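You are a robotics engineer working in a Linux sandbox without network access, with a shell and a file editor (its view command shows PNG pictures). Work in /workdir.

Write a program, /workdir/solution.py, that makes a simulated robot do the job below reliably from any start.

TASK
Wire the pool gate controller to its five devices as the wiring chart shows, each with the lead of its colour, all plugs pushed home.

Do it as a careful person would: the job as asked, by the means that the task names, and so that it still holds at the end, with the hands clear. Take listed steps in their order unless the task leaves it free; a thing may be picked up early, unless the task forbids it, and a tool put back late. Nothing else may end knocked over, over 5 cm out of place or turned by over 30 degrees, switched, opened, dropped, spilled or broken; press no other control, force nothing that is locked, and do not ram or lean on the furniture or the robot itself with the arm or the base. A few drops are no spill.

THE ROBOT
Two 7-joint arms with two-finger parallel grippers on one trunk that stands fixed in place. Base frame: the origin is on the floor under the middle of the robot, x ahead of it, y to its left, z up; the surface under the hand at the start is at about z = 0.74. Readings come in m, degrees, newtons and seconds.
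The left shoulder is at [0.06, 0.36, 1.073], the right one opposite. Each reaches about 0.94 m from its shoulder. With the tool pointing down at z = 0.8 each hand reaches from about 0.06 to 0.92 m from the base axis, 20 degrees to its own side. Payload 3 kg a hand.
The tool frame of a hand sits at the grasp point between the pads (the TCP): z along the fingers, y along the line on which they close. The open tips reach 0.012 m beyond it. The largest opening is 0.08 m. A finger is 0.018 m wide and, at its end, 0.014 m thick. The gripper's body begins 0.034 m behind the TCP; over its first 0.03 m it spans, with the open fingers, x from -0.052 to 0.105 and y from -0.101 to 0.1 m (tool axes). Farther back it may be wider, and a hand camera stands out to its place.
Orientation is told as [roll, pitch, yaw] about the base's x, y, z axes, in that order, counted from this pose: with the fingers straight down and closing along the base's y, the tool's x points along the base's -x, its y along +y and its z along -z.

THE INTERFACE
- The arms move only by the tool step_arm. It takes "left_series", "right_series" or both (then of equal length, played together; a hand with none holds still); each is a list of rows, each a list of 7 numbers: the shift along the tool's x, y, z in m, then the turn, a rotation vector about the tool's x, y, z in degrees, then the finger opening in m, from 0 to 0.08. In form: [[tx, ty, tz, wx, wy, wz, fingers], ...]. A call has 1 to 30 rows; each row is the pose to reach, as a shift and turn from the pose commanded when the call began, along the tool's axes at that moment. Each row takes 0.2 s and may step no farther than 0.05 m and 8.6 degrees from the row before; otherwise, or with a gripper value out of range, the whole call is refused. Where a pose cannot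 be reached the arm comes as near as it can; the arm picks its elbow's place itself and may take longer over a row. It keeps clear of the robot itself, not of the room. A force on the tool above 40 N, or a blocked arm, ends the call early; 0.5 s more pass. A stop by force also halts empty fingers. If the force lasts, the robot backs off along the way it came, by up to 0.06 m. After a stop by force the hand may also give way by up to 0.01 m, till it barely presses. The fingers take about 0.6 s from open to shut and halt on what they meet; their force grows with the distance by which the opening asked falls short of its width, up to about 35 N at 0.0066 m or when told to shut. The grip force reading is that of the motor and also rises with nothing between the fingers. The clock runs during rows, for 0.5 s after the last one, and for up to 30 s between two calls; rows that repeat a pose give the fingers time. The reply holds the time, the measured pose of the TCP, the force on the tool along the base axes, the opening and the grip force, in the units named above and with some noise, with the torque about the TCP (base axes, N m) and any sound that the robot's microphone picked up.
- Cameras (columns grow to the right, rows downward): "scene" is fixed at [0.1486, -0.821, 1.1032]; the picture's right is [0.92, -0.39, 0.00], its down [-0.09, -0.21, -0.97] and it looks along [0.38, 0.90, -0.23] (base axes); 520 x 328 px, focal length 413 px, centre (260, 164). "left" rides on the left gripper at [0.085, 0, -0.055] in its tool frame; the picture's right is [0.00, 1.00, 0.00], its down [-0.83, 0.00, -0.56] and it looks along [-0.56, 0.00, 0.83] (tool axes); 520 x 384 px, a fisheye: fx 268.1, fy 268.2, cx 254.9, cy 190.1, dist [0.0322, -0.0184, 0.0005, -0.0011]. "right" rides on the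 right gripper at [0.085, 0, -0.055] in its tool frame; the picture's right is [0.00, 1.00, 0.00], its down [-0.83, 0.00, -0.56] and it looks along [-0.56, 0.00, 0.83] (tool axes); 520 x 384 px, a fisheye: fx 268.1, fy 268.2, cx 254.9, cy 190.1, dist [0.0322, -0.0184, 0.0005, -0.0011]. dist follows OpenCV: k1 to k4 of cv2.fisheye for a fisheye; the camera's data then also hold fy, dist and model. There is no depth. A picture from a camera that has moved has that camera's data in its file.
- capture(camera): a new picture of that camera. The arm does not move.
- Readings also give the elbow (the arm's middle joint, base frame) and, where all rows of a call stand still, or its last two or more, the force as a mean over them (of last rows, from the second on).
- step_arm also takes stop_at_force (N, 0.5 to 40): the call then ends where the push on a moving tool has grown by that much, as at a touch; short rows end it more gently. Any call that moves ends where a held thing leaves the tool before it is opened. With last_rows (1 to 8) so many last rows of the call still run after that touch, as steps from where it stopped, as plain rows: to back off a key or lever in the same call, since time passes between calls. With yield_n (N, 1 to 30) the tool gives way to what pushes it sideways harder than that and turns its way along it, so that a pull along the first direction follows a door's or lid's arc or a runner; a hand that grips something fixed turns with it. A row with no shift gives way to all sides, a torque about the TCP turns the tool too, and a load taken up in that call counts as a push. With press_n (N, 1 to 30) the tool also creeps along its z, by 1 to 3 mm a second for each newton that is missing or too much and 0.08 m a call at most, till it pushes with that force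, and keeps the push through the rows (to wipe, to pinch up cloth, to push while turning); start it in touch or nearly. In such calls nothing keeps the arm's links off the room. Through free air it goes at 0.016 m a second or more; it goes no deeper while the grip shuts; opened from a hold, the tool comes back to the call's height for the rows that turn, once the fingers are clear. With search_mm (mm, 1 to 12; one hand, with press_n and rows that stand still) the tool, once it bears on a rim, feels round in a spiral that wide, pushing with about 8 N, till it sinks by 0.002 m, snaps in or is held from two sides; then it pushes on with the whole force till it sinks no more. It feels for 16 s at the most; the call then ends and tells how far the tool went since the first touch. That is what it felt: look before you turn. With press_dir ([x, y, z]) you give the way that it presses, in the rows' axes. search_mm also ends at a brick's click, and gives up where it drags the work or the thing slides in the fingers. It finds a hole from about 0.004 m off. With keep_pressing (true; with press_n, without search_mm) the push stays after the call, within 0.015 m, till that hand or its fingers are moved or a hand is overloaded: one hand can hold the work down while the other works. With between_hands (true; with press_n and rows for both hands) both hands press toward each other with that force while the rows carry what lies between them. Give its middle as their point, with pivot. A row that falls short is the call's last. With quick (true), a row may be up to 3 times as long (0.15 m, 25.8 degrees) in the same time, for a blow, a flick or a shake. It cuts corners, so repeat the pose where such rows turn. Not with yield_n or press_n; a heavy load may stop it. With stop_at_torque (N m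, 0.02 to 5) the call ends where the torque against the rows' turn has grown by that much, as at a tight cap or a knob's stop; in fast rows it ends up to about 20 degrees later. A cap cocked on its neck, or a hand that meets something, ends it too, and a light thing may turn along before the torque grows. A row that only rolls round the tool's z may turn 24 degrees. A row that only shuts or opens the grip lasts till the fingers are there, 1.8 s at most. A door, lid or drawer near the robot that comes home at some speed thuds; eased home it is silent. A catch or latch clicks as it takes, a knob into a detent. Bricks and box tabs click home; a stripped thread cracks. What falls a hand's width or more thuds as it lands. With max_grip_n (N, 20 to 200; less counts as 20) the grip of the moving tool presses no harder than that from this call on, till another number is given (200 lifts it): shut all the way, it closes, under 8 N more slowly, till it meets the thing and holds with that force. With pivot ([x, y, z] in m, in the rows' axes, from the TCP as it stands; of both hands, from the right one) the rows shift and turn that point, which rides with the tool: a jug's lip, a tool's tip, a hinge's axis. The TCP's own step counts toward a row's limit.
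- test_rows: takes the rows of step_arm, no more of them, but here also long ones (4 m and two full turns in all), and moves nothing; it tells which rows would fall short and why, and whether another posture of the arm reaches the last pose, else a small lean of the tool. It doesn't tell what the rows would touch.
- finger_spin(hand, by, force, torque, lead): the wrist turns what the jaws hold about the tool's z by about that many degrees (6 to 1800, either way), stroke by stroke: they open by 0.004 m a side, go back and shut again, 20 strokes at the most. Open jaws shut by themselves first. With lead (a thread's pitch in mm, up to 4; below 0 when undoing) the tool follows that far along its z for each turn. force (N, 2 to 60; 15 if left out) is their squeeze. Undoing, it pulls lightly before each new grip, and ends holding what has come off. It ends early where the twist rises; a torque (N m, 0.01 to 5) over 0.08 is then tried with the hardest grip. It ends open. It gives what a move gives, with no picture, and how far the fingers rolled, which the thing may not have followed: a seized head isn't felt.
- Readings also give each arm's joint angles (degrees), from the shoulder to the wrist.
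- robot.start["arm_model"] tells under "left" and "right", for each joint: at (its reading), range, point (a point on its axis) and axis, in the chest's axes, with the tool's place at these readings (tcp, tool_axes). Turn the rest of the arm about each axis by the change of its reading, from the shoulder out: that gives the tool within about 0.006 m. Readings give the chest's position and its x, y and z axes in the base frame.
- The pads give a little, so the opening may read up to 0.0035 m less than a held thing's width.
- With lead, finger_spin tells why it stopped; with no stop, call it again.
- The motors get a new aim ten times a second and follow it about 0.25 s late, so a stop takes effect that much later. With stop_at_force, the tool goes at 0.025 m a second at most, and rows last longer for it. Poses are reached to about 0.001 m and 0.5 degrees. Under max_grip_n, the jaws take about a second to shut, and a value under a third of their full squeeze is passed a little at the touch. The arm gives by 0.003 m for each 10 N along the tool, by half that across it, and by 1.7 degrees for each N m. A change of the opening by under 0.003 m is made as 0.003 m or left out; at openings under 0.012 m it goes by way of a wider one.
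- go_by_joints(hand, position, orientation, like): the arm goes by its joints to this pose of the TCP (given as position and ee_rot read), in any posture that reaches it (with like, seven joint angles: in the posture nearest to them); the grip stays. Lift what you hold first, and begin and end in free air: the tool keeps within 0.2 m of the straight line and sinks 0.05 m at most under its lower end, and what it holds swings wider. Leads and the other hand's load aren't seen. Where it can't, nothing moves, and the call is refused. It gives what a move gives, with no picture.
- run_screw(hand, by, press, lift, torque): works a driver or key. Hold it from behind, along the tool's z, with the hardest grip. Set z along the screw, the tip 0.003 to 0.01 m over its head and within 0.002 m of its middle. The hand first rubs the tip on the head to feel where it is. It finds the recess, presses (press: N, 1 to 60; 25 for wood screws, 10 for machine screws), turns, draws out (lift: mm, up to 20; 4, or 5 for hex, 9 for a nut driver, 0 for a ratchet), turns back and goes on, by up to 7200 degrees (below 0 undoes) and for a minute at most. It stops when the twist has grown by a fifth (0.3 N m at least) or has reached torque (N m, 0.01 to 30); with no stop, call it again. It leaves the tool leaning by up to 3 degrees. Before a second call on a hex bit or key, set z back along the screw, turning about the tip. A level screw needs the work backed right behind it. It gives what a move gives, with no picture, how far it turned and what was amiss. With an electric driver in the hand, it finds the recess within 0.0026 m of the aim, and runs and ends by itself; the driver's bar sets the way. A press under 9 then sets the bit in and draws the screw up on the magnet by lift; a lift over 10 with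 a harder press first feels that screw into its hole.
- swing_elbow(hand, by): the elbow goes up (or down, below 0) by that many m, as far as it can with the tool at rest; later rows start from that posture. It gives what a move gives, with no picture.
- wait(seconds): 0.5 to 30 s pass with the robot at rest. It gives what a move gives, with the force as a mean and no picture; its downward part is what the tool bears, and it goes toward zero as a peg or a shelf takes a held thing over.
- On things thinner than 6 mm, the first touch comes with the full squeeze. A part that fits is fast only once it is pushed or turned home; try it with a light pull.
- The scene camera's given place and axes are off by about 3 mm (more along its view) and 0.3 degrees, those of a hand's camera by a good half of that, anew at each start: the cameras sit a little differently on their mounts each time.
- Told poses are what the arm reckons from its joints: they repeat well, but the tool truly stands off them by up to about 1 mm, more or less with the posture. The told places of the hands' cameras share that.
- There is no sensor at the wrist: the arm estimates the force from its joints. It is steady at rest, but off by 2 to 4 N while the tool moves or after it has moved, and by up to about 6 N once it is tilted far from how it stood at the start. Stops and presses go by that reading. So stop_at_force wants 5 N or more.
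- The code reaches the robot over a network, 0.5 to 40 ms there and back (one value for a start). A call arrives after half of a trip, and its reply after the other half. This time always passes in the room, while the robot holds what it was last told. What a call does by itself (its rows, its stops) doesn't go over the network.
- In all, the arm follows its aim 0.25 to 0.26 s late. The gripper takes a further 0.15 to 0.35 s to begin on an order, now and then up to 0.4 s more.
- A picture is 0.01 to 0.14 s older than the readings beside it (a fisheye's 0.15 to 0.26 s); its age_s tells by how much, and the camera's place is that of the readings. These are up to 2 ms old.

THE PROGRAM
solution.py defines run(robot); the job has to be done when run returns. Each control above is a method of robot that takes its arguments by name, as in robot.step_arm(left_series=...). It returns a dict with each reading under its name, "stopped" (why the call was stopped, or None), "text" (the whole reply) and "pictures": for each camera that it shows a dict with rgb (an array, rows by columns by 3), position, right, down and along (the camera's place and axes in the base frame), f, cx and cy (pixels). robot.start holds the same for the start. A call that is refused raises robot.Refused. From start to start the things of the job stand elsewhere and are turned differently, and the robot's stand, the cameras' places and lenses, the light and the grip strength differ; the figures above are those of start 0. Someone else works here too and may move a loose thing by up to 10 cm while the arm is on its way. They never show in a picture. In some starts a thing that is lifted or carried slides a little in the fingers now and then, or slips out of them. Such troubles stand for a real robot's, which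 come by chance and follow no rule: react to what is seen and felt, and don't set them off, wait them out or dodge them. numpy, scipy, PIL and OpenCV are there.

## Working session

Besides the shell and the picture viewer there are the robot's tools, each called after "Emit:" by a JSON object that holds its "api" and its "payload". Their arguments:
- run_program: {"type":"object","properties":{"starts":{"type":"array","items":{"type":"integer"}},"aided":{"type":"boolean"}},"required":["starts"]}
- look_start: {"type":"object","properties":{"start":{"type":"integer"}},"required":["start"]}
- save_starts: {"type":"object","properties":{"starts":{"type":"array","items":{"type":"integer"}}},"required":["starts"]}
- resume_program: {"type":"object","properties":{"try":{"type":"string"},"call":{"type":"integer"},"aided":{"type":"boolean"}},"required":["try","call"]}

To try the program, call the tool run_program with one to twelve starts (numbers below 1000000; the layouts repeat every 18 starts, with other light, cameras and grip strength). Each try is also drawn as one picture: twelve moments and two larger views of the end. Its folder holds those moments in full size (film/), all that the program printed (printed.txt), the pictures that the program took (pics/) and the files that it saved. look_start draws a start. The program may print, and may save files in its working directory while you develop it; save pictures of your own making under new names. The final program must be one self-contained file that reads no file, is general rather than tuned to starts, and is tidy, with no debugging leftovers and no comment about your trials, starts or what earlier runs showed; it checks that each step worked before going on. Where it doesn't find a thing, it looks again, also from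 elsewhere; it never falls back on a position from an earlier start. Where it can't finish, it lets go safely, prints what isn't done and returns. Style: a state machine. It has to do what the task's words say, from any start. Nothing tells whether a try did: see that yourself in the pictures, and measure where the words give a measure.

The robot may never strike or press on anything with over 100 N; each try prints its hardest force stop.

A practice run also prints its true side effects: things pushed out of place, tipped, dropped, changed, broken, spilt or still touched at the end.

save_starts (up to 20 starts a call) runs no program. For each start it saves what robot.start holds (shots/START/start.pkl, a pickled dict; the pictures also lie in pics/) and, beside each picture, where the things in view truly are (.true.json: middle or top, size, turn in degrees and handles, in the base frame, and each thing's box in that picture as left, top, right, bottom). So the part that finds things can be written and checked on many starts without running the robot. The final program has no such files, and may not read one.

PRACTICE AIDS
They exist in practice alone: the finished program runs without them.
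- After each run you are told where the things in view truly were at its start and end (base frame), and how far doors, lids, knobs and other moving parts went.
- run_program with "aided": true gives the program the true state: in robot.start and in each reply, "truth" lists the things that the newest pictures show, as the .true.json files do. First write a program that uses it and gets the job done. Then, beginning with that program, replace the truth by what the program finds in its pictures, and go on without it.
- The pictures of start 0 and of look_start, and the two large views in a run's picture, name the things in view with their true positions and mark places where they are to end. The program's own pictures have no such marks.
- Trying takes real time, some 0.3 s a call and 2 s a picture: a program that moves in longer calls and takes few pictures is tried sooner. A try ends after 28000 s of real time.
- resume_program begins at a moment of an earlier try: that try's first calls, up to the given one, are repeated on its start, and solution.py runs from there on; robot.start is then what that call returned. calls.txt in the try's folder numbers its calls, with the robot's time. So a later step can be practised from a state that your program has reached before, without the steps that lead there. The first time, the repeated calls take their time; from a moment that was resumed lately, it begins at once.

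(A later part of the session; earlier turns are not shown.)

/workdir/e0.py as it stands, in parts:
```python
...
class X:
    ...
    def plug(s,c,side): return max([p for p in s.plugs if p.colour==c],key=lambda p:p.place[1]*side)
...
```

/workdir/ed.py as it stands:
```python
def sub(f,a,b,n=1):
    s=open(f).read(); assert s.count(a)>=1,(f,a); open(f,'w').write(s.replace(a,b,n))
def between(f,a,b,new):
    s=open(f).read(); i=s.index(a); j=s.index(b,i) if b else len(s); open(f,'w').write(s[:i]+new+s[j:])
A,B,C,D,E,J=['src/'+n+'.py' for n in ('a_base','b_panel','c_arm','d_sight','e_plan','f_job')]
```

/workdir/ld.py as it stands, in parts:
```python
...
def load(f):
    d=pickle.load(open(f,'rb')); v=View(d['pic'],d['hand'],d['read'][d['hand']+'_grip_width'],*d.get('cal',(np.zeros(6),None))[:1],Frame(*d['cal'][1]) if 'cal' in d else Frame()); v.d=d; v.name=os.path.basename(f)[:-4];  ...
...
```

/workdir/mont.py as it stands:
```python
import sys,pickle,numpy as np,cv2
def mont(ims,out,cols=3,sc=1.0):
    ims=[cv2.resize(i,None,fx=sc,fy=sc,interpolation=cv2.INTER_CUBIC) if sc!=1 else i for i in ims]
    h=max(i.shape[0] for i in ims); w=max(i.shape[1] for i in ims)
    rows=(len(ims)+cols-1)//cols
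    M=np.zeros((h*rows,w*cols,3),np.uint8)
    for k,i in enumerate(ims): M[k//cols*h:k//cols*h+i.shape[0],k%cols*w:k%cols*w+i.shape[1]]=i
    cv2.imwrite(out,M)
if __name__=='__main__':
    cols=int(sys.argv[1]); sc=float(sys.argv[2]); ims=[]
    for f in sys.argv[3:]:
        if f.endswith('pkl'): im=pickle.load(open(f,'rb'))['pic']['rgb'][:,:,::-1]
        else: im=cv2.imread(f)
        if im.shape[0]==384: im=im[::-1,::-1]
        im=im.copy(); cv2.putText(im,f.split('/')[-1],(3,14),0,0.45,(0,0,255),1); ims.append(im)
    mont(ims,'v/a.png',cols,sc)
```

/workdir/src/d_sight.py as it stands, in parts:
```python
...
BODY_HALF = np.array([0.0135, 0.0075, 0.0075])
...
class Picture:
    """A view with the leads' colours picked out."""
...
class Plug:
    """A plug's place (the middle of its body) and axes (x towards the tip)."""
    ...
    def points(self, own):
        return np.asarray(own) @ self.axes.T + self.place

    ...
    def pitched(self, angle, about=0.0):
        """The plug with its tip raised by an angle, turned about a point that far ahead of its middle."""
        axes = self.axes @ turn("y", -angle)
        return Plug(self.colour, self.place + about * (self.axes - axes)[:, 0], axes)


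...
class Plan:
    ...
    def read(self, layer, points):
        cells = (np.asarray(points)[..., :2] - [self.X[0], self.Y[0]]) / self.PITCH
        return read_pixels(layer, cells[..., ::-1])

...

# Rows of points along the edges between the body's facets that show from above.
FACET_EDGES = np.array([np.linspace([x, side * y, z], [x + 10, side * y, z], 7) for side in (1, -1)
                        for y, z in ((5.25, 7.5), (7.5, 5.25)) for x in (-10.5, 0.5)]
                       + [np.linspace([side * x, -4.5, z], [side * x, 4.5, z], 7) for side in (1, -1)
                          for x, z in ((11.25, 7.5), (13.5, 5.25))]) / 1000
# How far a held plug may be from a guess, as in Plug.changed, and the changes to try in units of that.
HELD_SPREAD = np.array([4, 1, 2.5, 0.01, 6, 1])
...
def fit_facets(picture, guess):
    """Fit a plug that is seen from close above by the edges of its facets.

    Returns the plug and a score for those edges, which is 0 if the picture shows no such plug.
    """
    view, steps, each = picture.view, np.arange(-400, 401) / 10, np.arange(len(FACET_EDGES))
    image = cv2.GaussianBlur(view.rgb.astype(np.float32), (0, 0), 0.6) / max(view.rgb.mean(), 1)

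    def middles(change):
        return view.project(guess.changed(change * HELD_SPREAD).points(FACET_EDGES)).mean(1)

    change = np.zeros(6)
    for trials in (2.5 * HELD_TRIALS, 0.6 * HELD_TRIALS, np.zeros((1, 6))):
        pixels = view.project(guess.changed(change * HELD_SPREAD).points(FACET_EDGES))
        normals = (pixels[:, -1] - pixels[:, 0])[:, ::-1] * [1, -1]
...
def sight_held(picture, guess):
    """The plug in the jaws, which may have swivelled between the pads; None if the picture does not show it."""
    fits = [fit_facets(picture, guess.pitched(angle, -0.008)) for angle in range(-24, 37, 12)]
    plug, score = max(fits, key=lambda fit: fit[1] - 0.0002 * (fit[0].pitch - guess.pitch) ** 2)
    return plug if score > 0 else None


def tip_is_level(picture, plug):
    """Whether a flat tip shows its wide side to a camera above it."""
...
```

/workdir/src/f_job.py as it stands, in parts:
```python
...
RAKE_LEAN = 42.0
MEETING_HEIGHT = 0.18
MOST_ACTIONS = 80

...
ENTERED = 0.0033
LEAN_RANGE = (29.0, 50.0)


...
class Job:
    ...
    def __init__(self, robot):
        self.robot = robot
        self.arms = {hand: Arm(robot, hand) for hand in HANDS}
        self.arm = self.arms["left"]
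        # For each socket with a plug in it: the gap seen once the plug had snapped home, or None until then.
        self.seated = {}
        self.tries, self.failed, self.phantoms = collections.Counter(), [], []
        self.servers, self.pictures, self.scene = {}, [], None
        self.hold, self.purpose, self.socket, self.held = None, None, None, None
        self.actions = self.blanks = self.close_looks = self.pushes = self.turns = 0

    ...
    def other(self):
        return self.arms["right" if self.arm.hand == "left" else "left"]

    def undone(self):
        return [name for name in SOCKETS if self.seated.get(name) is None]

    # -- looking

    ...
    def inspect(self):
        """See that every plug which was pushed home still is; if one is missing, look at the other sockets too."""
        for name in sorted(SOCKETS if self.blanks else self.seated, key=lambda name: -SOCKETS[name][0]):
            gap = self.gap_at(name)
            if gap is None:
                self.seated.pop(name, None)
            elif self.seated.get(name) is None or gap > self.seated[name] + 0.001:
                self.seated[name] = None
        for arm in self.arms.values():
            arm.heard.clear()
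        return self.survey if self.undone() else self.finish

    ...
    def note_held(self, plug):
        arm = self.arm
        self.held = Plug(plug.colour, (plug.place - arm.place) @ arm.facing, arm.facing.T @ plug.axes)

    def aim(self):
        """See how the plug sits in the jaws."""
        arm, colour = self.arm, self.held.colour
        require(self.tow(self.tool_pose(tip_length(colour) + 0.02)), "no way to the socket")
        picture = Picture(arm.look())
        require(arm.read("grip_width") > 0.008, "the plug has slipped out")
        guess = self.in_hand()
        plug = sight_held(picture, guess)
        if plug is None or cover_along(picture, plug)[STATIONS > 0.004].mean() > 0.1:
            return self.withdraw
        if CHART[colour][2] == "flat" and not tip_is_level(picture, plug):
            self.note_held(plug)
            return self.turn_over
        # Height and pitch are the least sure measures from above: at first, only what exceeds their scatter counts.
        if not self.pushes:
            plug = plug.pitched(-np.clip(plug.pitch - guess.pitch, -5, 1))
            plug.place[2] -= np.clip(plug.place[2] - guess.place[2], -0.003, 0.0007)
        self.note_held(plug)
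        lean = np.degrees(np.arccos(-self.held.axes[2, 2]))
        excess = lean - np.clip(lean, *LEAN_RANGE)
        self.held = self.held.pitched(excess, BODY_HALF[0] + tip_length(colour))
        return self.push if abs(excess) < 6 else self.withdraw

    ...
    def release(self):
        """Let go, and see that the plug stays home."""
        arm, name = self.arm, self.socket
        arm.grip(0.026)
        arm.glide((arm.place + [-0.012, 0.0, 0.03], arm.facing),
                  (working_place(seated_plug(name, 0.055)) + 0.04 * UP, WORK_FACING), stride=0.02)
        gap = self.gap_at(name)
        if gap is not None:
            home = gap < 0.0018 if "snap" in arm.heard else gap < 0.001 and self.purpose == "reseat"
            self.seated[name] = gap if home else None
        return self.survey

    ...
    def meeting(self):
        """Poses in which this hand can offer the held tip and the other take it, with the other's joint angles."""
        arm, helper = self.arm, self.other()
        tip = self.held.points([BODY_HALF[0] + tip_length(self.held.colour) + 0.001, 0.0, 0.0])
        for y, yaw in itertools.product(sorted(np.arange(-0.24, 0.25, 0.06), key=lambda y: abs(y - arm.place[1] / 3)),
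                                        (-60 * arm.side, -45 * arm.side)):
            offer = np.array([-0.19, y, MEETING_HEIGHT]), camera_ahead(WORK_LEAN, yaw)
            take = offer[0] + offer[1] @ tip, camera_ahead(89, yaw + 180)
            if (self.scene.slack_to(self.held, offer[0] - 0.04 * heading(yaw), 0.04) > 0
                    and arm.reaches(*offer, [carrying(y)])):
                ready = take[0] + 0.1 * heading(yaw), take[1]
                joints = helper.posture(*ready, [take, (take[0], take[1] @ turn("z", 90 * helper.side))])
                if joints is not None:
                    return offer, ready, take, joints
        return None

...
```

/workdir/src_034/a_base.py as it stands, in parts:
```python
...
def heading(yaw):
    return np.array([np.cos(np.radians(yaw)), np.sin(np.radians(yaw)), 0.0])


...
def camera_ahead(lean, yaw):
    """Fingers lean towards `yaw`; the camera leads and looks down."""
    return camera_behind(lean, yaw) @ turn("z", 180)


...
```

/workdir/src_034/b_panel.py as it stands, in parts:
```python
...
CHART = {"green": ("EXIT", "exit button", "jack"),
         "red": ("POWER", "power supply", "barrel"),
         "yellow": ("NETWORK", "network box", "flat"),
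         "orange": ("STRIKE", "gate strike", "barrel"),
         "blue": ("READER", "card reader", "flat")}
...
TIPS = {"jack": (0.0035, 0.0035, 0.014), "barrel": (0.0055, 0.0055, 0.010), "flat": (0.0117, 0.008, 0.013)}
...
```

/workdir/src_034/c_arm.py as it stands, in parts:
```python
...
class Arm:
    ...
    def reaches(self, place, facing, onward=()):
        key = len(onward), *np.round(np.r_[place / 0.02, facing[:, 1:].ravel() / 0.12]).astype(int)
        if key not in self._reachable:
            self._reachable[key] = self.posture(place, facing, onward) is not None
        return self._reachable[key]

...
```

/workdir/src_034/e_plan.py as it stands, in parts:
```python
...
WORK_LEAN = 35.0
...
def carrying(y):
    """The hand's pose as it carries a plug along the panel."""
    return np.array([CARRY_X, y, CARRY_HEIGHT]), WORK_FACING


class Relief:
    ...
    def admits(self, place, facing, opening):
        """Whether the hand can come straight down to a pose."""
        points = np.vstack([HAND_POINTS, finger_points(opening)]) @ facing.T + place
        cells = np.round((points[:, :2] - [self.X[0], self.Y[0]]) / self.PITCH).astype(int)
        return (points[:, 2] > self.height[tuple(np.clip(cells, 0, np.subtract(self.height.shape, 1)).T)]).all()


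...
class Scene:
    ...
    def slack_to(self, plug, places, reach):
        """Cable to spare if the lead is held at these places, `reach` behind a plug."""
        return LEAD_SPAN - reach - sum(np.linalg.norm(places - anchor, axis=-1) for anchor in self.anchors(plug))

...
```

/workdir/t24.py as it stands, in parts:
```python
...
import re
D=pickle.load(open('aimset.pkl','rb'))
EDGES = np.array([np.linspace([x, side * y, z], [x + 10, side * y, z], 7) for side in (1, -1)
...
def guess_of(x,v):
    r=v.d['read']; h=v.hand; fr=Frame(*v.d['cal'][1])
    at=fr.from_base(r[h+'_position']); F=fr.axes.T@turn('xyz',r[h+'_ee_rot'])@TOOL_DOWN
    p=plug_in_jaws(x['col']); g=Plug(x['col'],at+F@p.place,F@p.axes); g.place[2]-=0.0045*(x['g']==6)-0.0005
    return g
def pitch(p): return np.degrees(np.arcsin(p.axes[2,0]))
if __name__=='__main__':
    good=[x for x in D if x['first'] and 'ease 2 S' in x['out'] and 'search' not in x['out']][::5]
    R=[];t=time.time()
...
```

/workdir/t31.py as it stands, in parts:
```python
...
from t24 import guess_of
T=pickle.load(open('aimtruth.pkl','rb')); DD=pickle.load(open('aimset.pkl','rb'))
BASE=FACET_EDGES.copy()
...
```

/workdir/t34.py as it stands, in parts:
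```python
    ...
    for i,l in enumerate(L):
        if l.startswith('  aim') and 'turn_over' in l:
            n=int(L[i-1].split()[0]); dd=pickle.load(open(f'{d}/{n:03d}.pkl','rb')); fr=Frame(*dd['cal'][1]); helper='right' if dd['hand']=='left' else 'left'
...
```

```bash
cd /workdir; cat > p5.py <<'E'
from ed import *
between(D,'''# Rows of points along the edges between''','''# How far a held plug''','''def facet_edges(colour):
    """Rows of points along those edges of a plug that show from above."""
    kind = CHART[colour][2]
    half, end = 500 * TIPS[kind][0], 1000 * (BODY_HALF[0] + TIPS[kind][2])
    along = [([x, side * y, z], [x + 10, side * y, z])
             for side in (1, -1) for y, z in ((5.25, 7.5), (7.5, 5.25)) for x in (-10.5, 0.5)]
    across = [(x, -4.5, 4.5, z) for x, z in ((-13.5, 5.25), (-11.25, 7.5), (11.25, 7.5))]
    if kind == "flat":
        across += [(13.5, -4.5, 4.5, 4.0), (end - 2, -3.5, 3.5, 4.0), (end, -3.5, 3.5, 2.5)]
    else:
        across += [(13.5, -4.5, 4.5, 5.25), (13.5, -5.25, -half - 1, -5.25), (13.5, half + 1, 5.25, -5.25),
                   (end - 0.7, -0.4 * half, 0.4 * half, 0.0)]
    return np.array([np.linspace(*ends, 7) for ends in along + [([x, a, z], [x, b, z]) for x, a, b, z in across]]) / 1000


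''')
sub(D,'''    view, steps, each = picture.view, np.arange(-400, 401) / 10, np.arange(len(FACET_EDGES))
''','''    view, edges = picture.view, facet_edges(guess.colour)
    steps, each = np.arange(-400, 401) / 10, np.arange(len(edges))
''')
sub(D,'points(FACET_EDGES)','points(edges)',9)
sub(D,'''    plug, score = max(fits, key=lambda fit: fit[1] - 0.0002 * (fit[0].pitch - guess.pitch) ** 2)
''','''    plug, score = max(fits, key=lambda fit: fit[1] - min(0.002 * (fit[0].pitch - guess.pitch) ** 2, 0.12))
''')
sub(J,'''            self.note_held(plug)
            return self.turn_over
''','''            self.note_held(plug.pitched(guess.pitch - plug.pitch))
            return self.turn_over
''')
sub(J,'np.clip(plug.pitch - guess.pitch, -5, 1)','np.clip(plug.pitch - guess.pitch, -4, 1.5)')
sub(J,'''MEETING_HEIGHT = 0.18
''','''# Turns of the plug, and heights, at which one hand offers it to the other.
MEETINGS = ((70, 0.19), (60, 0.225))
''')
between(J,'''        for y, yaw in itertools.product(sorted(np.arange(-0.24''','''                joints = helper.posture''','''        places = sorted(np.arange(-0.24, 0.25, 0.06), key=lambda y: abs(y - arm.place[1] / 3))
        for y, (yaw, z) in itertools.product(places, [(-yaw * arm.side, z) for yaw, z in MEETINGS]):
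            offer = np.array([-0.19, y, z]), camera_ahead(WORK_LEAN, yaw)
            take = offer[0] + offer[1] @ tip, camera_ahead(89, yaw + 180)
            ready = take[0] + 0.07 * heading(yaw), take[1]
            if (self.scene.slack_to(self.held, offer[0] - 0.04 * heading(yaw), 0.04) > 0
                    and self.scene.relief.admits(*ready, 0.06) and arm.reaches(*offer, [carrying(y)])):
''')
# what counts as home
sub(J,'''        # For each socket with a plug in it: the gap seen once the plug had snapped home, or None until then.
        self.seated = {}
''','''        # For each socket with a plug in it, whether the plug is home; and the gap seen when it had snapped in.
        self.seated, self.home_gaps = {}, {}
''')
sub(J,'''if self.seated.get(name) is None]

''','''if not self.seated.get(name)]

    def is_home(self, name, gap):
        """Whether a gap is that of a plug which is home, within what the camera can tell."""
        return gap < self.home_gaps.get(name, 0.0002) + 0.00065 + 0.0002 * min(self.tries["reseat", name], 3)

''')
sub(J,'''            elif self.seated.get(name) is None or gap > self.seated[name] + 0.001:
                self.seated[name] = None
''','''            else:
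                self.seated[name] = self.seated.get(name) and self.is_home(name, gap)
''')
sub(J,'''            home = gap < 0.0018 if "snap" in arm.heard else gap < 0.001 and self.purpose == "reseat"
            self.seated[name] = gap if home else None
''','''            if "snap" in arm.heard and gap < 0.0018:
                self.home_gaps[name] = gap
            self.seated[name] = ("snap" in arm.heard or self.purpose == "reseat") and self.is_home(name, gap)
''')
E
python p5.py; cat > t36.py <<'E'
from ld import *
from multiprocessing import Pool
from t24 import guess_of
T=pickle.load(open('aimtruth.pkl','rb')); DD=pickle.load(open('aimset.pkl','rb'))
def one(a):
    f,g=a; v=load(f); P=Picture(v); g=Plug(*g) if isinstance(g,tuple) else guess_of(g,v); p=sight_held(P,g)
    if p is None: return np.full(7,np.nan)
    lev=tip_is_level(P,p) if CHART[g.colour][2]=='flat' else True
    q=p.pitched(-np.clip(p.pitch-g.pitch,-4,1.5)); q.place[2]-=np.clip(q.place[2]-g.place[2],-0.003,0.0007)
    return np.r_[p.pitch-g.pitch,(p.place-g.place)*1000,lev,q.points([0.022,0,0])[2]*1000,p.points([0.022,0,0])[2]*1000]
if __name__=='__main__':
    np.set_printoptions(precision=1,suppress=True,linewidth=170)
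    with Pool(2) as pool: R=np.array(pool.map(one,[(x['f'],x['g']) for x in T])); R2=np.array(pool.map(one,[(x['f'],x) for x in DD]))
    pickle.dump((R,R2),open('r36.pkl','wb'))
    tz=np.array([x['centre'][2]*1000+np.sin(np.radians(x['tilt']-90))*(22+(12-1000*TIPS[CHART[x['g'][0]][2]][2])/2) for x in T]); tp=np.array([x['tilt']-90 for x in T]); gz=np.array([x['g'][1][2]*1000 for x in T]); ok=R[:,4]==1
    pc=[0,2,10,50,90,98,100]
    print('none',np.isnan(R[:,0]).sum(),'pitch err',np.percentile((R[:,0]-tp)[ok],pc)); print('tip z rule',np.percentile((R[:,5]-tz)[ok],pc),'raw',np.percentile((R[:,6]-tz)[ok],pc),'guess',np.percentile((gz-tz)[ok],pc))
    print('level disagreements',[x['f'] for x,r in zip(T,R) if (r[4]==0)!=('turn_over' in x['aim'])],[(x['f'],x['aim']) for x,r in zip(DD,R2) if (r[4]==0)!=('turn_over' in x['aim'])])
    good=np.array(['ease 2 S' in x['out'] and 'search' not in x['out'] for x in DD]); print('none',[x['f'] for x,r in zip(DD,R2) if np.isnan(r[0])]); print('good pitch',np.nanpercentile(R2[good,0],pc))
    for x,r,gd in zip(DD,R2,good):
        if x['out'] and (gd and abs(r[0]+1.4)>7 or 'S' not in x['out'] and x['f'][5:8]!='027'): print(x['f'][5:8],x['f'][14:-4],x['col'][:3],r[:4],x['out'].replace('push','').replace('release',''))
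E
OMP_NUM_THREADS=1 python t36.py
```

```text
none 0 pitch err [-13.3  -6.3  -2.9  -1.7  -0.1   3.4  12.4]
tip z rule [-3.8 -1.6 -1.1 -0.1  0.9  2.8  7.3] raw [-4.9 -2.8 -2.2 -0.7  0.5  2.2  5.5] guess [-4.3 -3.6 -1.4 -0.4  0.8  2.1  2.7]
level disagreements [] []
none []
good pitch [-8.2 -6.7 -3.5 -1.6  0.1  2.7 10.6]
033 37/592 red [ 5.7  5.6 -0.2  1.5]  [-4.6 0.4 -2.8]  | ease 2 S 
033 37/628 red [-5.8 12.  -0.8  0.2]  [-5.4 -0.4 0.8]  | ease 5 
033 45/242 blu [ 7.4 -0.1  0.5 -1.6]  [-3.9 -0.8 -0.5]  | ease 2 S 
033 54/354 yel [ 2.8  5.  -0.2  4.5]  [-9.3 -0.8 -7.8] search 
033 54/361 yel [ 6.5  5.2 -0.   5.3]  [-9.9 2.1 -4.8] search  | ease 5 
033 54/601 red [ 5.9  0.2 -0.6 -0.7]  [-3.4 0.1 -1.2]  | ease 2 S 
033 57/649 red [17.9  0.2 -1.4  6.4]  [-8. 0.3 -5.3] search  | ease 5 
033 63/918 red [27.3  4.2  0.7  5.9]  [-13.6 5.3 1.3] search 
033 63/925 red [29.2  4.6  0.7  7.2]  [-11.1 5.9 1.6] search 
033 63/1178 red [36.2  6.3  0.8  6.3]  [-11.9 -1.5 6. ] search 
033 63/1185 red [33.9  5.7  0.7  6.7]  [-10.2 6.5 1.6] search 
033 65/457 yel [10.6 -0.2  0.2 -3.9]  [-5.4 -1.7 -0.4]  | ease 2 S 
034 58/234 ora [-1.2 13.2 -0.8 -0.7]  [-22.6 -1.1 8.4] search 
034 58/241 ora [-5.3  9.4 -0.4 -2.8]  [-20.4 -5.2 -2.2] search 
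034 60/464 blu [-10.7   0.8  -0.5   1.2]  [-5.6 -2.7 1.3] search  | ease 5 
034 60/597 yel [-11.9  -1.1   0.6   4.8]  [-9.3 -0.8 -0. ]  | ease 5 
034 61/257 gre [-7.9  2.2 -1.1 -2. ]  [-6.8 -0.8 -1. ]  | ease 5 
034 68/428 gre [-9.1  1.3 -0.   1.8]  [-8. 0.6 1.7]  | ease 5 
034 69/708 red [22.2 -2.6 -0.9 11.6]  [-11.2 5.3 1.7] search 
034 69/715 red [20.8 -3.  -1.2 11.1]  [-11.7 6. 1. ] search 
034 69/781 red [24.   0.2 -1.3  8.9]  [-9. -1.7 6.1] search 
034 69/788 red [29.1 -0.  -1.4  5.8]  [-9.5 6.9 -1.9] search 
034 81/729 blu [20.3  3.5 -0.4  7.1]  [-9.7 -1.1 -7. ] search 
034 81/736 blu [21.3  4.3 -0.   7.9]  [-9.4 -0.5 -6.2] search  | ease 5 
034 81/781 blu [-17.6  -1.3  -0.2   2.5]  [-8.4 -1.9 4.3] search  | ease 5 
034 81/827 blu [-29.6   1.6   0.1   4.9]  [-9.5 1. 0.5]  | ease 5 
```

```bash
cd /workdir; python - <<'E'
from ed import *
sub(J,'return self.push if abs(excess) < 6 else self.withdraw','return self.push if abs(excess) < 12 else self.withdraw')
sub(J,'''LEAN_RANGE = (29.0, 50.0)
''','''# The hand's lean makes up for a plug that has swivelled in the jaws, as far as the housings leave room.
LEAN_RANGE = (29.0, 50.0)
''')
s=open('st.py').read().replace("max(abs(float(x)) for x in re.findall(r\"-?[\\d.]+\",r))>3.5","max(abs(float(x)) for x in re.findall(r\"-?[\\d.]+\",r))>5")
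open('st.py','w').write(s)
E
sh mk.sh dev2.py; python -c "import solution"; rm -rf src_036; cp -r src src_036; sed -n '/def meeting/,/def turn_over/p;/def aim/,/def tip_is_in/p' src/f_job.py
```

```text
    def aim(self):
        """See how the plug sits in the jaws."""
        arm, colour = self.arm, self.held.colour
        require(self.tow(self.tool_pose(tip_length(colour) + 0.02)), "no way to the socket")
        picture = Picture(arm.look())
        require(arm.read("grip_width") > 0.008, "the plug has slipped out")
        guess = self.in_hand()
        plug = sight_held(picture, guess)
        if plug is None or cover_along(picture, plug)[STATIONS > 0.004].mean() > 0.1:
            return self.withdraw
        if CHART[colour][2] == "flat" and not tip_is_level(picture, plug):
            self.note_held(plug.pitched(guess.pitch - plug.pitch))
            return self.turn_over
        # Height and pitch are the least sure measures from above: at first, only what exceeds their scatter counts.
        if not self.pushes:
            plug = plug.pitched(-np.clip(plug.pitch - guess.pitch, -4, 1.5))
            plug.place[2] -= np.clip(plug.place[2] - guess.place[2], -0.003, 0.0007)
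        self.note_held(plug)
        lean = np.degrees(np.arccos(-self.held.axes[2, 2]))
        excess = lean - np.clip(lean, *LEAN_RANGE)
        self.held = self.held.pitched(excess, BODY_HALF[0] + tip_length(colour))
        return self.push if abs(excess) < 12 else self.withdraw

    def tip_is_in(self, depth):
    def meeting(self):
        """Poses in which this hand can offer the held tip and the other take it, with the other's joint angles."""
        arm, helper = self.arm, self.other()
        tip = self.held.points([BODY_HALF[0] + tip_length(self.held.colour) + 0.001, 0.0, 0.0])
        places = sorted(np.arange(-0.24, 0.25, 0.06), key=lambda y: abs(y - arm.place[1] / 3))
        for y, (yaw, z) in itertools.product(places, [(-yaw * arm.side, z) for yaw, z in MEETINGS]):
            offer = np.array([-0.19, y, z]), camera_ahead(WORK_LEAN, yaw)
            take = offer[0] + offer[1] @ tip, camera_ahead(89, yaw + 180)
            ready = take[0] + 0.07 * heading(yaw), take[1]
            if (self.scene.slack_to(self.held, offer[0] - 0.04 * heading(yaw), 0.04) > 0
                    and self.scene.relief.admits(*ready, 0.06) and arm.reaches(*offer, [carrying(y)])):
                joints = helper.posture(*ready, [take, (take[0], take[1] @ turn("z", 90 * helper.side))])
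                if joints is not None:
                    return offer, ready, take, joints
        return None

    def turn_over(self):
```

Emit:
{"api": "run_program", "payload": {"starts": [72,73,76,78,79,80,82,86,87,99,70,90]}}

```text
start 72: the program ran to its end; ended at 1239 s after 738 calls; force stops 0; side effects: none; picture: runs/036_start72/film.png
truly, at the start (base frame, m): blue gate lead middle [0.571, 0.082, 0.743]; blue plug middle [0.593, 0.368, 0.747], turned -5.0 degrees; blue plug middle [0.548, -0.204, 0.748], turned 178.0 degrees; red gate lead middle [0.504, 0.004, 0.744]; red plug middle [0.542, 0.286, 0.747], turned -7.0 degrees; red plug middle [0.486, -0.281, 0.747], turned 170.0 degrees; green gate lead middle [0.377, 0.016, 0.743]; green plug middle [0.356, 0.304, 0.747], turned 4.0 degrees; green plug middle [0.399, -0.271, 0.747], turned -176.0 degrees; orange gate lead middle [0.53, 0.013, 0.743]; orange plug middle [0.455, 0.285, 0.747], turned 24.0 degrees; orange plug middle [0.567, -0.269, 0.747], turned -174.0 degrees; yellow gate lead middle [0.529, 0.202, 0.744]; yellow plug middle [0.464, 0.479, 0.747], turned 16.0 degrees; yellow plug middle [0.587, -0.074, 0.747], turned 178.0 degrees
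truly, at the end (base frame, m): blue gate lead middle [0.473, 0.132, 0.758]; blue plug middle [0.592, 0.265, 0.79], turned -90.0 degrees; blue plug middle [0.592, -0.04, 0.79], turned -90.0 degrees; red gate lead middle [0.47, 0.262, 0.756]; red plug middle [0.59, 0.385, 0.789], turned -90.0 degrees; red plug middle [0.591, 0.095, 0.79], turned -90.0 degrees; green gate lead middle [0.481, -0.039, 0.757]; green plug middle [0.593, 0.14, 0.79], turned -90.0 degrees; green plug middle [0.593, -0.16, 0.79], turned -90.0 degrees; orange gate lead middle [0.511, -0.065, 0.762]; orange plug middle [0.591, 0.005, 0.79], turned -90.0 degrees; orange plug middle [0.591, -0.245, 0.79], turned -91.0 degrees; yellow gate lead middle [0.49, -0.115, 0.76]; yellow plug middle [0.592, 0.05, 0.79], turned -90.0 degrees; yellow plug middle [0.592, -0.325, 0.79], turned -90.0 degrees
grasp: the jaws closed on nothing
All ten plugs are home.
actions 25 calls 738 clock 1238.7

start 73: the program ran to its end; ended at 1270 s after 801 calls; force stops 0; side effects: none; picture: runs/036_start73/film.png
truly, at the start (base frame, m): blue gate lead middle [0.608, 0.047, 0.743]; blue plug middle [0.603, 0.333, 0.747], turned 0.0 degrees; blue plug middle [0.608, -0.237, 0.747], turned -176.0 degrees; red gate lead middle [0.73, -0.016, 0.743]; red plug middle [0.726, 0.27, 0.747], turned 1.0 degrees; red plug middle [0.734, -0.301, 0.747], turned -179.0 degrees; green gate lead middle [0.616, -0.082, 0.744]; green plug middle [0.547, 0.189, 0.747], turned 6.0 degrees; green plug middle [0.649, -0.362, 0.747], turned -177.0 degrees; orange gate lead middle [0.659, 0.039, 0.743]; orange plug middle [0.67, 0.325, 0.747], turned -3.0 degrees; orange plug middle [0.649, -0.246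, 0.747], turned 178.0 degrees; yellow gate lead middle [0.639, 0.129, 0.744]; yellow plug middle [0.671, 0.414, 0.747], turned -13.0 degrees; yellow plug middle [0.573, -0.148, 0.747], turned 157.0 degrees
truly, at the end (base frame, m): blue gate lead middle [0.613, 0.061, 0.762]; blue plug middle [0.742, 0.215, 0.791], turned -90.0 degrees; blue plug middle [0.742, -0.09, 0.79], turned -90.0 degrees; red gate lead middle [0.613, 0.17, 0.761]; red plug middle [0.74, 0.335, 0.789], turned -90.0 degrees; red plug middle [0.741, 0.045, 0.79], turned -90.0 degrees; green gate lead middle [0.632, -0.065, 0.757]; green plug middle [0.743, 0.09, 0.79], turned -109.0 degrees; green plug middle [0.743, -0.21, 0.79], turned -90.0 degrees; orange gate lead middle [0.631, -0.134, 0.759]; orange plug middle [0.741, -0.045, 0.79], turned -91.0 degrees; orange plug middle [0.741, -0.295, 0.79], turned -90.0 degrees; yellow gate lead middle [0.634, -0.173, 0.761]; yellow plug middle [0.742, 0.0, 0.79], turned -90.0 degrees; yellow plug middle [0.742, -0.375, 0.79], turned -90.0 degrees
All ten plugs are home.
actions 20 calls 801 clock 1269.7

start 76: the program ran to its end; ended at 1112 s after 683 calls; force stops 0; side effects: none; picture: runs/036_start76/film.png
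truly, at the start (base frame, m): blue gate lead middle [0.631, 0.15, 0.743]; blue plug middle [0.602, 0.436, 0.747], turned 6.0 degrees; blue plug middle [0.661, -0.136, 0.747], turned -174.0 degrees; red gate lead middle [0.607, -0.069, 0.744]; red plug middle [0.657, 0.21, 0.747], turned -3.0 degrees; red plug middle [0.538, -0.343, 0.747], turned 174.0 degrees; green gate lead middle [0.592, -0.11, 0.744]; green plug middle [0.571, 0.176, 0.747], turned 1.0 degrees; green plug middle [0.628, -0.396, 0.747], turned -174.0 degrees; orange gate lead middle [0.591, 0.021, 0.744]; orange plug middle [0.633, 0.302, 0.748], turned -8.0 degrees; orange plug middle [0.562, -0.26, 0.747], turned -175.0 degrees; yellow gate lead middle [0.509, 0.094, 0.743]; yellow plug middle [0.496, 0.381, 0.747], turned 3.0 degrees; yellow plug middle [0.521, -0.193, 0.747], turned -177.0 degrees
truly, at the end (base frame, m): blue gate lead middle [0.618, 0.027, 0.773]; blue plug middle [0.692, 0.215, 0.79], turned -88.0 degrees; blue plug middle [0.693, -0.089, 0.79], turned -90.0 degrees; red gate lead middle [0.569, 0.206, 0.757]; red plug middle [0.691, 0.335, 0.79], turned -90.0 degrees; red plug middle [0.691, 0.045, 0.79], turned -90.0 degrees; green gate lead middle [0.568, -0.077, 0.76]; green plug middle [0.693, 0.091, 0.79], turned 133.0 degrees; green plug middle [0.693, -0.21, 0.79], turned -90.0 degrees; orange gate lead middle [0.604, -0.099, 0.764]; orange plug middle [0.69, -0.044, 0.79], turned -94.0 degrees; orange plug middle [0.691, -0.295, 0.791], turned -90.0 degrees; yellow gate lead middle [0.576, -0.185, 0.76]; yellow plug middle [0.692, 0.0, 0.79], turned -90.0 degrees; yellow plug middle [0.692, -0.374, 0.79], turned -91.0 degrees
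grasp: the jaws closed on nothing
All ten plugs are home.
actions 18 calls 683 clock 1112.4

start 78: the program ran to its end; ended at 1171 s after 684 calls; force stops 0; side effects: none; picture: runs/036_start78/film.png
truly, at the start (base frame, m): blue gate lead middle [0.551, 0.268, 0.746]; blue plug middle [0.577, 0.552, 0.747], turned 33.0 degrees; blue plug middle [0.566, -0.018, 0.747], turned -177.0 degrees; red gate lead middle [0.605, 0.161, 0.743]; red plug middle [0.602, 0.444, 0.747], turned 5.0 degrees; red plug middle [0.583, -0.119, 0.747], turned -179.0 degrees; green gate lead middle [0.425, 0.219, 0.743]; green plug middle [0.437, 0.507, 0.747], turned -2.0 degrees; green plug middle [0.414, -0.069, 0.747], turned 178.0 degrees; orange gate lead middle [0.56, 0.187, 0.745]; orange plug middle [0.472, 0.336, 0.747], turned 100.0 degrees; orange plug middle [0.638, -0.021, 0.748], turned -136.0 degrees; yellow gate lead middle [0.52, 0.152, 0.744]; yellow plug middle [0.584, 0.427, 0.747], turned -11.0 degrees; yellow plug middle [0.475, -0.127, 0.747], turned 173.0 degrees
truly, at the end (base frame, m): blue gate lead middle [0.545, 0.233, 0.762]; blue plug middle [0.642, 0.365, 0.79], turned -90.0 degrees; blue plug middle [0.642, 0.06, 0.79], turned -90.0 degrees; red gate lead middle [0.576, 0.263, 0.768]; red plug middle [0.641, 0.484, 0.79], turned -164.0 degrees; red plug middle [0.641, 0.195, 0.79], turned -89.0 degrees; green gate lead middle [0.556, 0.113, 0.769]; green plug middle [0.643, 0.24, 0.79], turned -90.0 degrees; green plug middle [0.643, -0.06, 0.79], turned -90.0 degrees; orange gate lead middle [0.551, 0.03, 0.762]; orange plug middle [0.641, 0.105, 0.79], turned -91.0 degrees; orange plug middle [0.641, -0.145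, 0.79], turned -141.0 degrees; yellow gate lead middle [0.571, 0.006, 0.768]; yellow plug middle [0.642, 0.15, 0.791], turned -90.0 degrees; yellow plug middle [0.642, -0.224, 0.79], turned -91.0 degrees
All ten plugs are home.
actions 17 calls 684 clock 1170.9

start 79: the program ran to its end; ended at 962 s after 556 calls; force stops 1, the hardest at 40 N; side effects: none; picture: runs/036_start79/film.png
truly, at the start (base frame, m): blue gate lead middle [0.599, 0.211, 0.743]; blue plug middle [0.639, 0.496, 0.747], turned -12.0 degrees; blue plug middle [0.559, -0.074, 0.747], turned 169.0 degrees; red gate lead middle [0.643, 0.105, 0.743]; red plug middle [0.636, 0.391, 0.747], turned 2.0 degrees; red plug middle [0.651, -0.18, 0.747], turned -178.0 degrees; green gate lead middle [0.497, 0.068, 0.743]; green plug middle [0.471, 0.355, 0.747], turned 5.0 degrees; green plug middle [0.524, -0.219, 0.747], turned -175.0 degrees; orange gate lead middle [0.575, 0.133, 0.743]; orange plug middle [0.584, 0.418, 0.747], turned -2.0 degrees; orange plug middle [0.566, -0.152, 0.747], turned 175.0 degrees; yellow gate lead middle [0.547, 0.269, 0.743]; yellow plug middle [0.579, 0.555, 0.747], turned -6.0 degrees; yellow plug middle [0.515, -0.016, 0.747], turned 174.0 degrees
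truly, at the end (base frame, m): blue gate lead middle [0.574, 0.214, 0.758]; blue plug middle [0.692, 0.365, 0.79], turned -90.0 degrees; blue plug middle [0.692, 0.06, 0.79], turned -90.0 degrees; red gate lead middle [0.56, 0.338, 0.759]; red plug middle [0.69, 0.485, 0.79], turned -90.0 degrees; red plug middle [0.691, 0.195, 0.79], turned -90.0 degrees; green gate lead middle [0.567, 0.071, 0.761]; green plug middle [0.693, 0.24, 0.79], turned -90.0 degrees; green plug middle [0.693, -0.06, 0.79], turned -90.0 degrees; orange gate lead middle [0.589, 0.021, 0.76]; orange plug middle [0.691, 0.105, 0.79], turned -90.0 degrees; orange plug middle [0.691, -0.145, 0.79], turned -90.0 degrees; yellow gate lead middle [0.609, -0.009, 0.759]; yellow plug middle [0.692, 0.15, 0.79], turned -90.0 degrees; yellow plug middle [0.693, -0.225, 0.79], turned -90.0 degrees
All ten plugs are home.
actions 15 calls 556 clock 961.6

start 80: the program ran to its end; ended at 1224 s after 723 calls; force stops 0; side effects: none; picture: runs/036_start80/film.png
truly, at the start (base frame, m): blue gate lead middle [0.556, 0.0, 0.743]; blue plug middle [0.556, 0.288, 0.747], turned 0.0 degrees; blue plug middle [0.556, -0.287, 0.747], turned -180.0 degrees; red gate lead middle [0.637, -0.174, 0.743]; red plug middle [0.658, 0.111, 0.747], turned 0.0 degrees; red plug middle [0.616, -0.459, 0.747], turned 176.0 degrees; green gate lead middle [0.48, -0.044, 0.743]; green plug middle [0.485, 0.244, 0.747], turned -1.0 degrees; green plug middle [0.476, -0.332, 0.747], turned 179.0 degrees; orange gate lead middle [0.623, 0.034, 0.743]; orange plug middle [0.598, 0.319, 0.747], turned 5.0 degrees; orange plug middle [0.652, -0.25, 0.748], turned -171.0 degrees; yellow gate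 lead middle [0.647, 0.103, 0.744]; yellow plug middle [0.633, 0.389, 0.747], turned 1.0 degrees; yellow plug middle [0.611, -0.163, 0.747], turned 140.0 degrees
truly, at the end (base frame, m): blue gate lead middle [0.562, 0.023, 0.761]; blue plug middle [0.692, 0.165, 0.79], turned -90.0 degrees; blue plug middle [0.693, -0.139, 0.79], turned -90.0 degrees; red gate lead middle [0.603, 0.131, 0.776]; red plug middle [0.69, 0.284, 0.79], turned 92.0 degrees; red plug middle [0.691, -0.005, 0.79], turned 90.0 degrees; green gate lead middle [0.611, -0.042, 0.776]; green plug middle [0.693, 0.04, 0.79], turned -90.0 degrees; green plug middle [0.693, -0.259, 0.79], turned -91.0 degrees; orange gate lead middle [0.571, -0.185, 0.758]; orange plug middle [0.691, -0.095, 0.79], turned -90.0 degrees; orange plug middle [0.691, -0.345, 0.79], turned -90.0 degrees; yellow gate lead middle [0.576, -0.238, 0.76]; yellow plug middle [0.692, -0.05, 0.79], turned -90.0 degrees; yellow plug middle [0.692, -0.424, 0.79], turned -92.0 degrees
grasp: a finger came down on something
grasp: a finger came down on something
grasp: the jaws closed on nothing
All ten plugs are home.
actions 23 calls 723 clock 1223.6

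start 82: the program ran to its end; ended at 1100 s after 647 calls; force stops 0; side effects: none; picture: runs/036_start82/film.png
truly, at the start (base frame, m): blue gate lead middle [0.503, 0.146, 0.743]; blue plug middle [0.503, 0.433, 0.747], turned 0.0 degrees; blue plug middle [0.481, -0.14, 0.747], turned 169.0 degrees; red gate lead middle [0.55, 0.036, 0.743]; red plug middle [0.581, 0.319, 0.747], turned -3.0 degrees; red plug middle [0.507, -0.245, 0.747], turned 173.0 degrees; green gate lead middle [0.429, 0.007, 0.743]; green plug middle [0.433, 0.295, 0.747], turned -1.0 degrees; green plug middle [0.427, -0.281, 0.747], turned 179.0 degrees; orange gate lead middle [0.544, 0.171, 0.744]; orange plug middle [0.55, 0.453, 0.747], turned 1.0 degrees; orange plug middle [0.565, -0.108, 0.748], turned -173.0 degrees; yellow gate lead middle [0.448, 0.124, 0.743]; yellow plug middle [0.44, 0.411, 0.747], turned 2.0 degrees; yellow plug middle [0.456, -0.164, 0.747], turned -178.0 degrees
truly, at the end (base frame, m): blue gate lead middle [0.532, 0.08, 0.763]; blue plug middle [0.642, 0.265, 0.79], turned -90.0 degrees; blue plug middle [0.642, -0.04, 0.79], turned -90.0 degrees; red gate lead middle [0.51, 0.243, 0.759]; red plug middle [0.641, 0.385, 0.79], turned -90.0 degrees; red plug middle [0.641, 0.096, 0.79], turned -91.0 degrees; green gate lead middle [0.534, -0.028, 0.762]; green plug middle [0.643, 0.14, 0.79], turned -90.0 degrees; green plug middle [0.643, -0.16, 0.79], turned -90.0 degrees; orange gate lead middle [0.549, -0.046, 0.769]; orange plug middle [0.641, 0.006, 0.79], turned -91.0 degrees; orange plug middle [0.641, -0.245, 0.791], turned -90.0 degrees; yellow gate lead middle [0.527, -0.141, 0.762]; yellow plug middle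 [0.642, 0.05, 0.79], turned -89.0 degrees; yellow plug middle [0.643, -0.325, 0.79], turned -90.0 degrees
grasp: the jaws closed on more than the lead
All ten plugs are home.
actions 17 calls 646 clock 1100.4

start 86: the program ran to its end; ended at 1252 s after 749 calls; force stops 0; side effects: none; picture: runs/036_start86/film.png
truly, at the start (base frame, m): blue gate lead middle [0.554, 0.143, 0.743]; blue plug middle [0.53, 0.429, 0.747], turned 1.0 degrees; blue plug middle [0.584, -0.143, 0.747], turned -175.0 degrees; red gate lead middle [0.522, -0.068, 0.743]; red plug middle [0.567, 0.208, 0.747], turned -22.0 degrees; red plug middle [0.503, -0.352, 0.747], turned 175.0 degrees; green gate lead middle [0.382, -0.081, 0.743]; green plug middle [0.37, 0.207, 0.747], turned 3.0 degrees; green plug middle [0.396, -0.368, 0.747], turned -177.0 degrees; orange gate lead middle [0.541, 0.032, 0.745]; orange plug middle [0.568, 0.311, 0.747], turned -12.0 degrees; orange plug middle [0.496, -0.247, 0.747], turned 172.0 degrees; yellow gate lead middle [0.398, 0.02, 0.743]; yellow plug middle [0.387, 0.307, 0.747], turned 2.0 degrees; yellow plug middle [0.407, -0.268, 0.747], turned -178.0 degrees
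truly, at the end (base frame, m): blue gate lead middle [0.465, 0.082, 0.761]; blue plug middle [0.592, 0.215, 0.79], turned -90.0 degrees; blue plug middle [0.593, -0.09, 0.79], turned -90.0 degrees; red gate lead middle [0.499, 0.129, 0.766]; red plug middle [0.591, 0.335, 0.79], turned 90.0 degrees; red plug middle [0.591, 0.045, 0.79], turned -90.0 degrees; green gate lead middle [0.475, -0.076, 0.763]; green plug middle [0.593, 0.09, 0.79], turned -90.0 degrees; green plug middle [0.593, -0.21, 0.79], turned -90.0 degrees; orange gate lead middle [0.477, -0.123, 0.762]; orange plug middle [0.591, -0.045, 0.79], turned -90.0 degrees; orange plug middle [0.591, -0.295, 0.79], turned -90.0 degrees; yellow gate lead middle [0.477, -0.183, 0.761]; yellow plug middle [0.592, 0.0, 0.79], turned -90.0 degrees; yellow plug middle [0.593, -0.375, 0.79], turned -90.0 degrees
All ten plugs are home.
actions 21 calls 748 clock 1252.5

start 87: the program ran to its end; ended at 1049 s after 639 calls; force stops 0; side effects: none; picture: runs/036_start87/film.png
truly, at the start (base frame, m): blue gate lead middle [0.598, 0.113, 0.743]; blue plug middle [0.638, 0.397, 0.748], turned -17.0 degrees; blue plug middle [0.575, -0.174, 0.747], turned 175.0 degrees; red gate lead middle [0.682, 0.084, 0.743]; red plug middle [0.713, 0.368, 0.747], turned -6.0 degrees; red plug middle [0.651, -0.2, 0.747], turned 174.0 degrees; green gate lead middle [0.536, 0.128, 0.743]; green plug middle [0.547, 0.416, 0.747], turned -2.0 degrees; green plug middle [0.527, -0.16, 0.747], turned 178.0 degrees; orange gate lead middle [0.617, 0.22, 0.743]; orange plug middle [0.61, 0.505, 0.747], turned -1.0 degrees; orange plug middle [0.625, -0.066, 0.747], turned -179.0 degrees; yellow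 gate lead middle [0.654, 0.283, 0.743]; yellow plug middle [0.65, 0.571, 0.747], turned 1.0 degrees; yellow plug middle [0.657, -0.004, 0.747], turned -179.0 degrees
truly, at the end (base frame, m): blue gate lead middle [0.64, 0.159, 0.765]; blue plug middle [0.742, 0.365, 0.79], turned -90.0 degrees; blue plug middle [0.742, 0.06, 0.79], turned -90.0 degrees; red gate lead middle [0.611, 0.356, 0.76]; red plug middle [0.741, 0.485, 0.79], turned -90.0 degrees; red plug middle [0.741, 0.195, 0.79], turned -90.0 degrees; green gate lead middle [0.616, 0.112, 0.761]; green plug middle [0.743, 0.24, 0.79], turned -90.0 degrees; green plug middle [0.743, -0.06, 0.79], turned -90.0 degrees; orange gate lead middle [0.624, 0.014, 0.758]; orange plug middle [0.741, 0.105, 0.79], turned -90.0 degrees; orange plug middle [0.741, -0.145, 0.79], turned -90.0 degrees; yellow gate lead middle [0.626, -0.034, 0.762]; yellow plug middle [0.742, 0.15, 0.79], turned -90.0 degrees; yellow plug middle [0.742, -0.225, 0.79], turned -90.0 degrees
stretch: the plug did not come along
All ten plugs are home.
actions 18 calls 639 clock 1048.6

start 99: the program ran to its end; ended at 1721 s after 1091 calls; force stops 1, the hardest at 40 N; side effects: none; picture: runs/036_start99/film.png
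truly, at the start (base frame, m): blue gate lead middle [0.609, 0.024, 0.744]; blue plug middle [0.586, 0.31, 0.747], turned -5.0 degrees; blue plug middle [0.639, -0.262, 0.747], turned -175.0 degrees; red gate lead middle [0.68, -0.074, 0.743]; red plug middle [0.646, 0.209, 0.748], turned 18.0 degrees; red plug middle [0.684, -0.36, 0.747], turned 179.0 degrees; green gate lead middle [0.529, -0.025, 0.743]; green plug middle [0.531, 0.263, 0.747], turned 0.0 degrees; green plug middle [0.527, -0.313, 0.747], turned 180.0 degrees; orange gate lead middle [0.688, 0.213, 0.743]; orange plug middle [0.735, 0.495, 0.747], turned -10.0 degrees; orange plug middle [0.668, -0.07, 0.747], turned -177.0 degrees; yellow gate lead middle [0.596, 0.11, 0.743]; yellow plug middle [0.616, 0.397, 0.747], turned -3.0 degrees; yellow plug middle [0.574, -0.176, 0.747], turned 176.0 degrees
truly, at the end (base frame, m): blue gate lead middle [0.671, 0.068, 0.777]; blue plug middle [0.742, 0.265, 0.79], turned -90.0 degrees; blue plug middle [0.742, -0.04, 0.79], turned -90.0 degrees; red gate lead middle [0.692, 0.159, 0.783]; red plug middle [0.74, 0.095, 0.791], turned -90.0 degrees; green gate lead middle [0.651, -0.028, 0.762]; green plug middle [0.743, 0.14, 0.79], turned -90.0 degrees; green plug middle [0.743, -0.16, 0.79], turned -90.0 degrees; orange gate lead middle [0.662, -0.064, 0.783]; orange plug middle [0.74, 0.005, 0.789], turned -1.0 degrees; orange plug middle [0.74, -0.244, 0.79], turned 77.0 degrees; yellow gate lead middle [0.658, -0.124, 0.768]; yellow plug middle [0.742, 0.051, 0.79], turned -91.0 degrees; yellow plug middle [0.742, -0.324, 0.791], turned -90.0 degrees
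lay: the lead did not come along
lay: the lead did not come along
grasp: the jaws closed on nothing
lay: the lead did not come along
carry: the plug did not come along
grasp: the jaws closed on nothing
grasp: the jaws closed on nothing
All ten plugs are home.
actions 39 calls 1091 clock 1720.6

start 70: the program ran to its end; ended at 1139 s after 668 calls; force stops 0; side effects: none; picture: runs/036_start70/film.png
truly, at the start (base frame, m): blue gate lead middle [0.65, 0.164, 0.743]; blue plug middle [0.617, 0.45, 0.747], turned 8.0 degrees; blue plug middle [0.706, -0.117, 0.747], turned -162.0 degrees; red gate lead middle [0.675, -0.058, 0.744]; red plug middle [0.678, 0.225, 0.747], turned -7.0 degrees; red plug middle [0.695, -0.342, 0.747], turned -177.0 degrees; green gate lead middle [0.521, 0.038, 0.743]; green plug middle [0.52, 0.326, 0.747], turned 0.0 degrees; green plug middle [0.524, -0.25, 0.747], turned -180.0 degrees; orange gate lead middle [0.736, 0.151, 0.743]; orange plug middle [0.733, 0.436, 0.747], turned 1.0 degrees; orange plug middle [0.738, -0.135, 0.747], turned -179.0 degrees; yellow gate lead middle [0.59, 0.034, 0.743]; yellow plug middle [0.576, 0.321, 0.747], turned 3.0 degrees; yellow plug middle [0.604, -0.253, 0.747], turned -177.0 degrees
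truly, at the end (base frame, m): blue gate lead middle [0.615, 0.115, 0.763]; blue plug middle [0.742, 0.265, 0.79], turned -90.0 degrees; blue plug middle [0.742, -0.039, 0.79], turned -91.0 degrees; red gate lead middle [0.614, 0.218, 0.76]; red plug middle [0.741, 0.385, 0.79], turned 106.0 degrees; red plug middle [0.741, 0.095, 0.79], turned -89.0 degrees; green gate lead middle [0.617, -0.001, 0.76]; green plug middle [0.743, 0.14, 0.79], turned -90.0 degrees; green plug middle [0.743, -0.16, 0.79], turned -90.0 degrees; orange gate lead middle [0.621, -0.08, 0.76]; orange plug middle [0.741, 0.005, 0.79], turned -91.0 degrees; orange plug middle [0.741, -0.244, 0.79], turned -92.0 degrees; yellow gate lead middle [0.63, -0.123, 0.762]; yellow plug middle [0.742, 0.05, 0.79], turned -90.0 degrees; yellow plug middle [0.742, -0.324, 0.79], turned -92.0 degrees
grasp: the jaws closed on more than the lead
grasp: the jaws closed on nothing
carry: the plug did not come along
All ten plugs are home.
actions 24 calls 668 clock 1138.6

start 90: the program ran to its end; ended at 1154 s after 674 calls; force stops 1, the hardest at 40 N; side effects: none; picture: runs/036_start90/film.png
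truly, at the start (base frame, m): blue gate lead middle [0.571, 0.082, 0.743]; blue plug middle [0.593, 0.368, 0.747], turned -5.0 degrees; blue plug middle [0.548, -0.203, 0.748], turned 178.0 degrees; red gate lead middle [0.504, 0.004, 0.744]; red plug middle [0.542, 0.286, 0.747], turned -7.0 degrees; red plug middle [0.487, -0.28, 0.747], turned 170.0 degrees; green gate lead middle [0.377, 0.017, 0.743]; green plug middle [0.356, 0.304, 0.747], turned 4.0 degrees; green plug middle [0.399, -0.271, 0.747], turned -176.0 degrees; orange gate lead middle [0.53, 0.013, 0.743]; orange plug middle [0.455, 0.285, 0.747], turned 24.0 degrees; orange plug middle [0.567, -0.268, 0.747], turned -174.0 degrees; yellow gate lead middle [0.529, 0.202, 0.744]; yellow plug middle [0.464, 0.479, 0.747], turned 16.0 degrees; yellow plug middle [0.587, -0.074, 0.747], turned 178.0 degrees
truly, at the end (base frame, m): blue gate lead middle [0.465, 0.113, 0.758]; blue plug middle [0.592, 0.265, 0.79], turned -90.0 degrees; blue plug middle [0.593, -0.04, 0.79], turned -90.0 degrees; red gate lead middle [0.474, 0.267, 0.766]; red plug middle [0.59, 0.385, 0.79], turned -16.0 degrees; red plug middle [0.591, 0.095, 0.79], turned 90.0 degrees; green gate lead middle [0.461, -0.011, 0.76]; green plug middle [0.593, 0.14, 0.79], turned -90.0 degrees; green plug middle [0.593, -0.16, 0.79], turned -90.0 degrees; orange gate lead middle [0.501, -0.086, 0.761]; orange plug middle [0.591, 0.005, 0.79], turned -90.0 degrees; orange plug middle [0.591, -0.245, 0.79], turned -90.0 degrees; yellow gate lead middle [0.485, -0.123, 0.758]; yellow plug middle [0.592, 0.051, 0.79], turned -90.0 degrees; yellow plug middle [0.593, -0.325, 0.79], turned -90.0 degrees
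All ten plugs are home.
actions 20 calls 674 clock 1154.0
```

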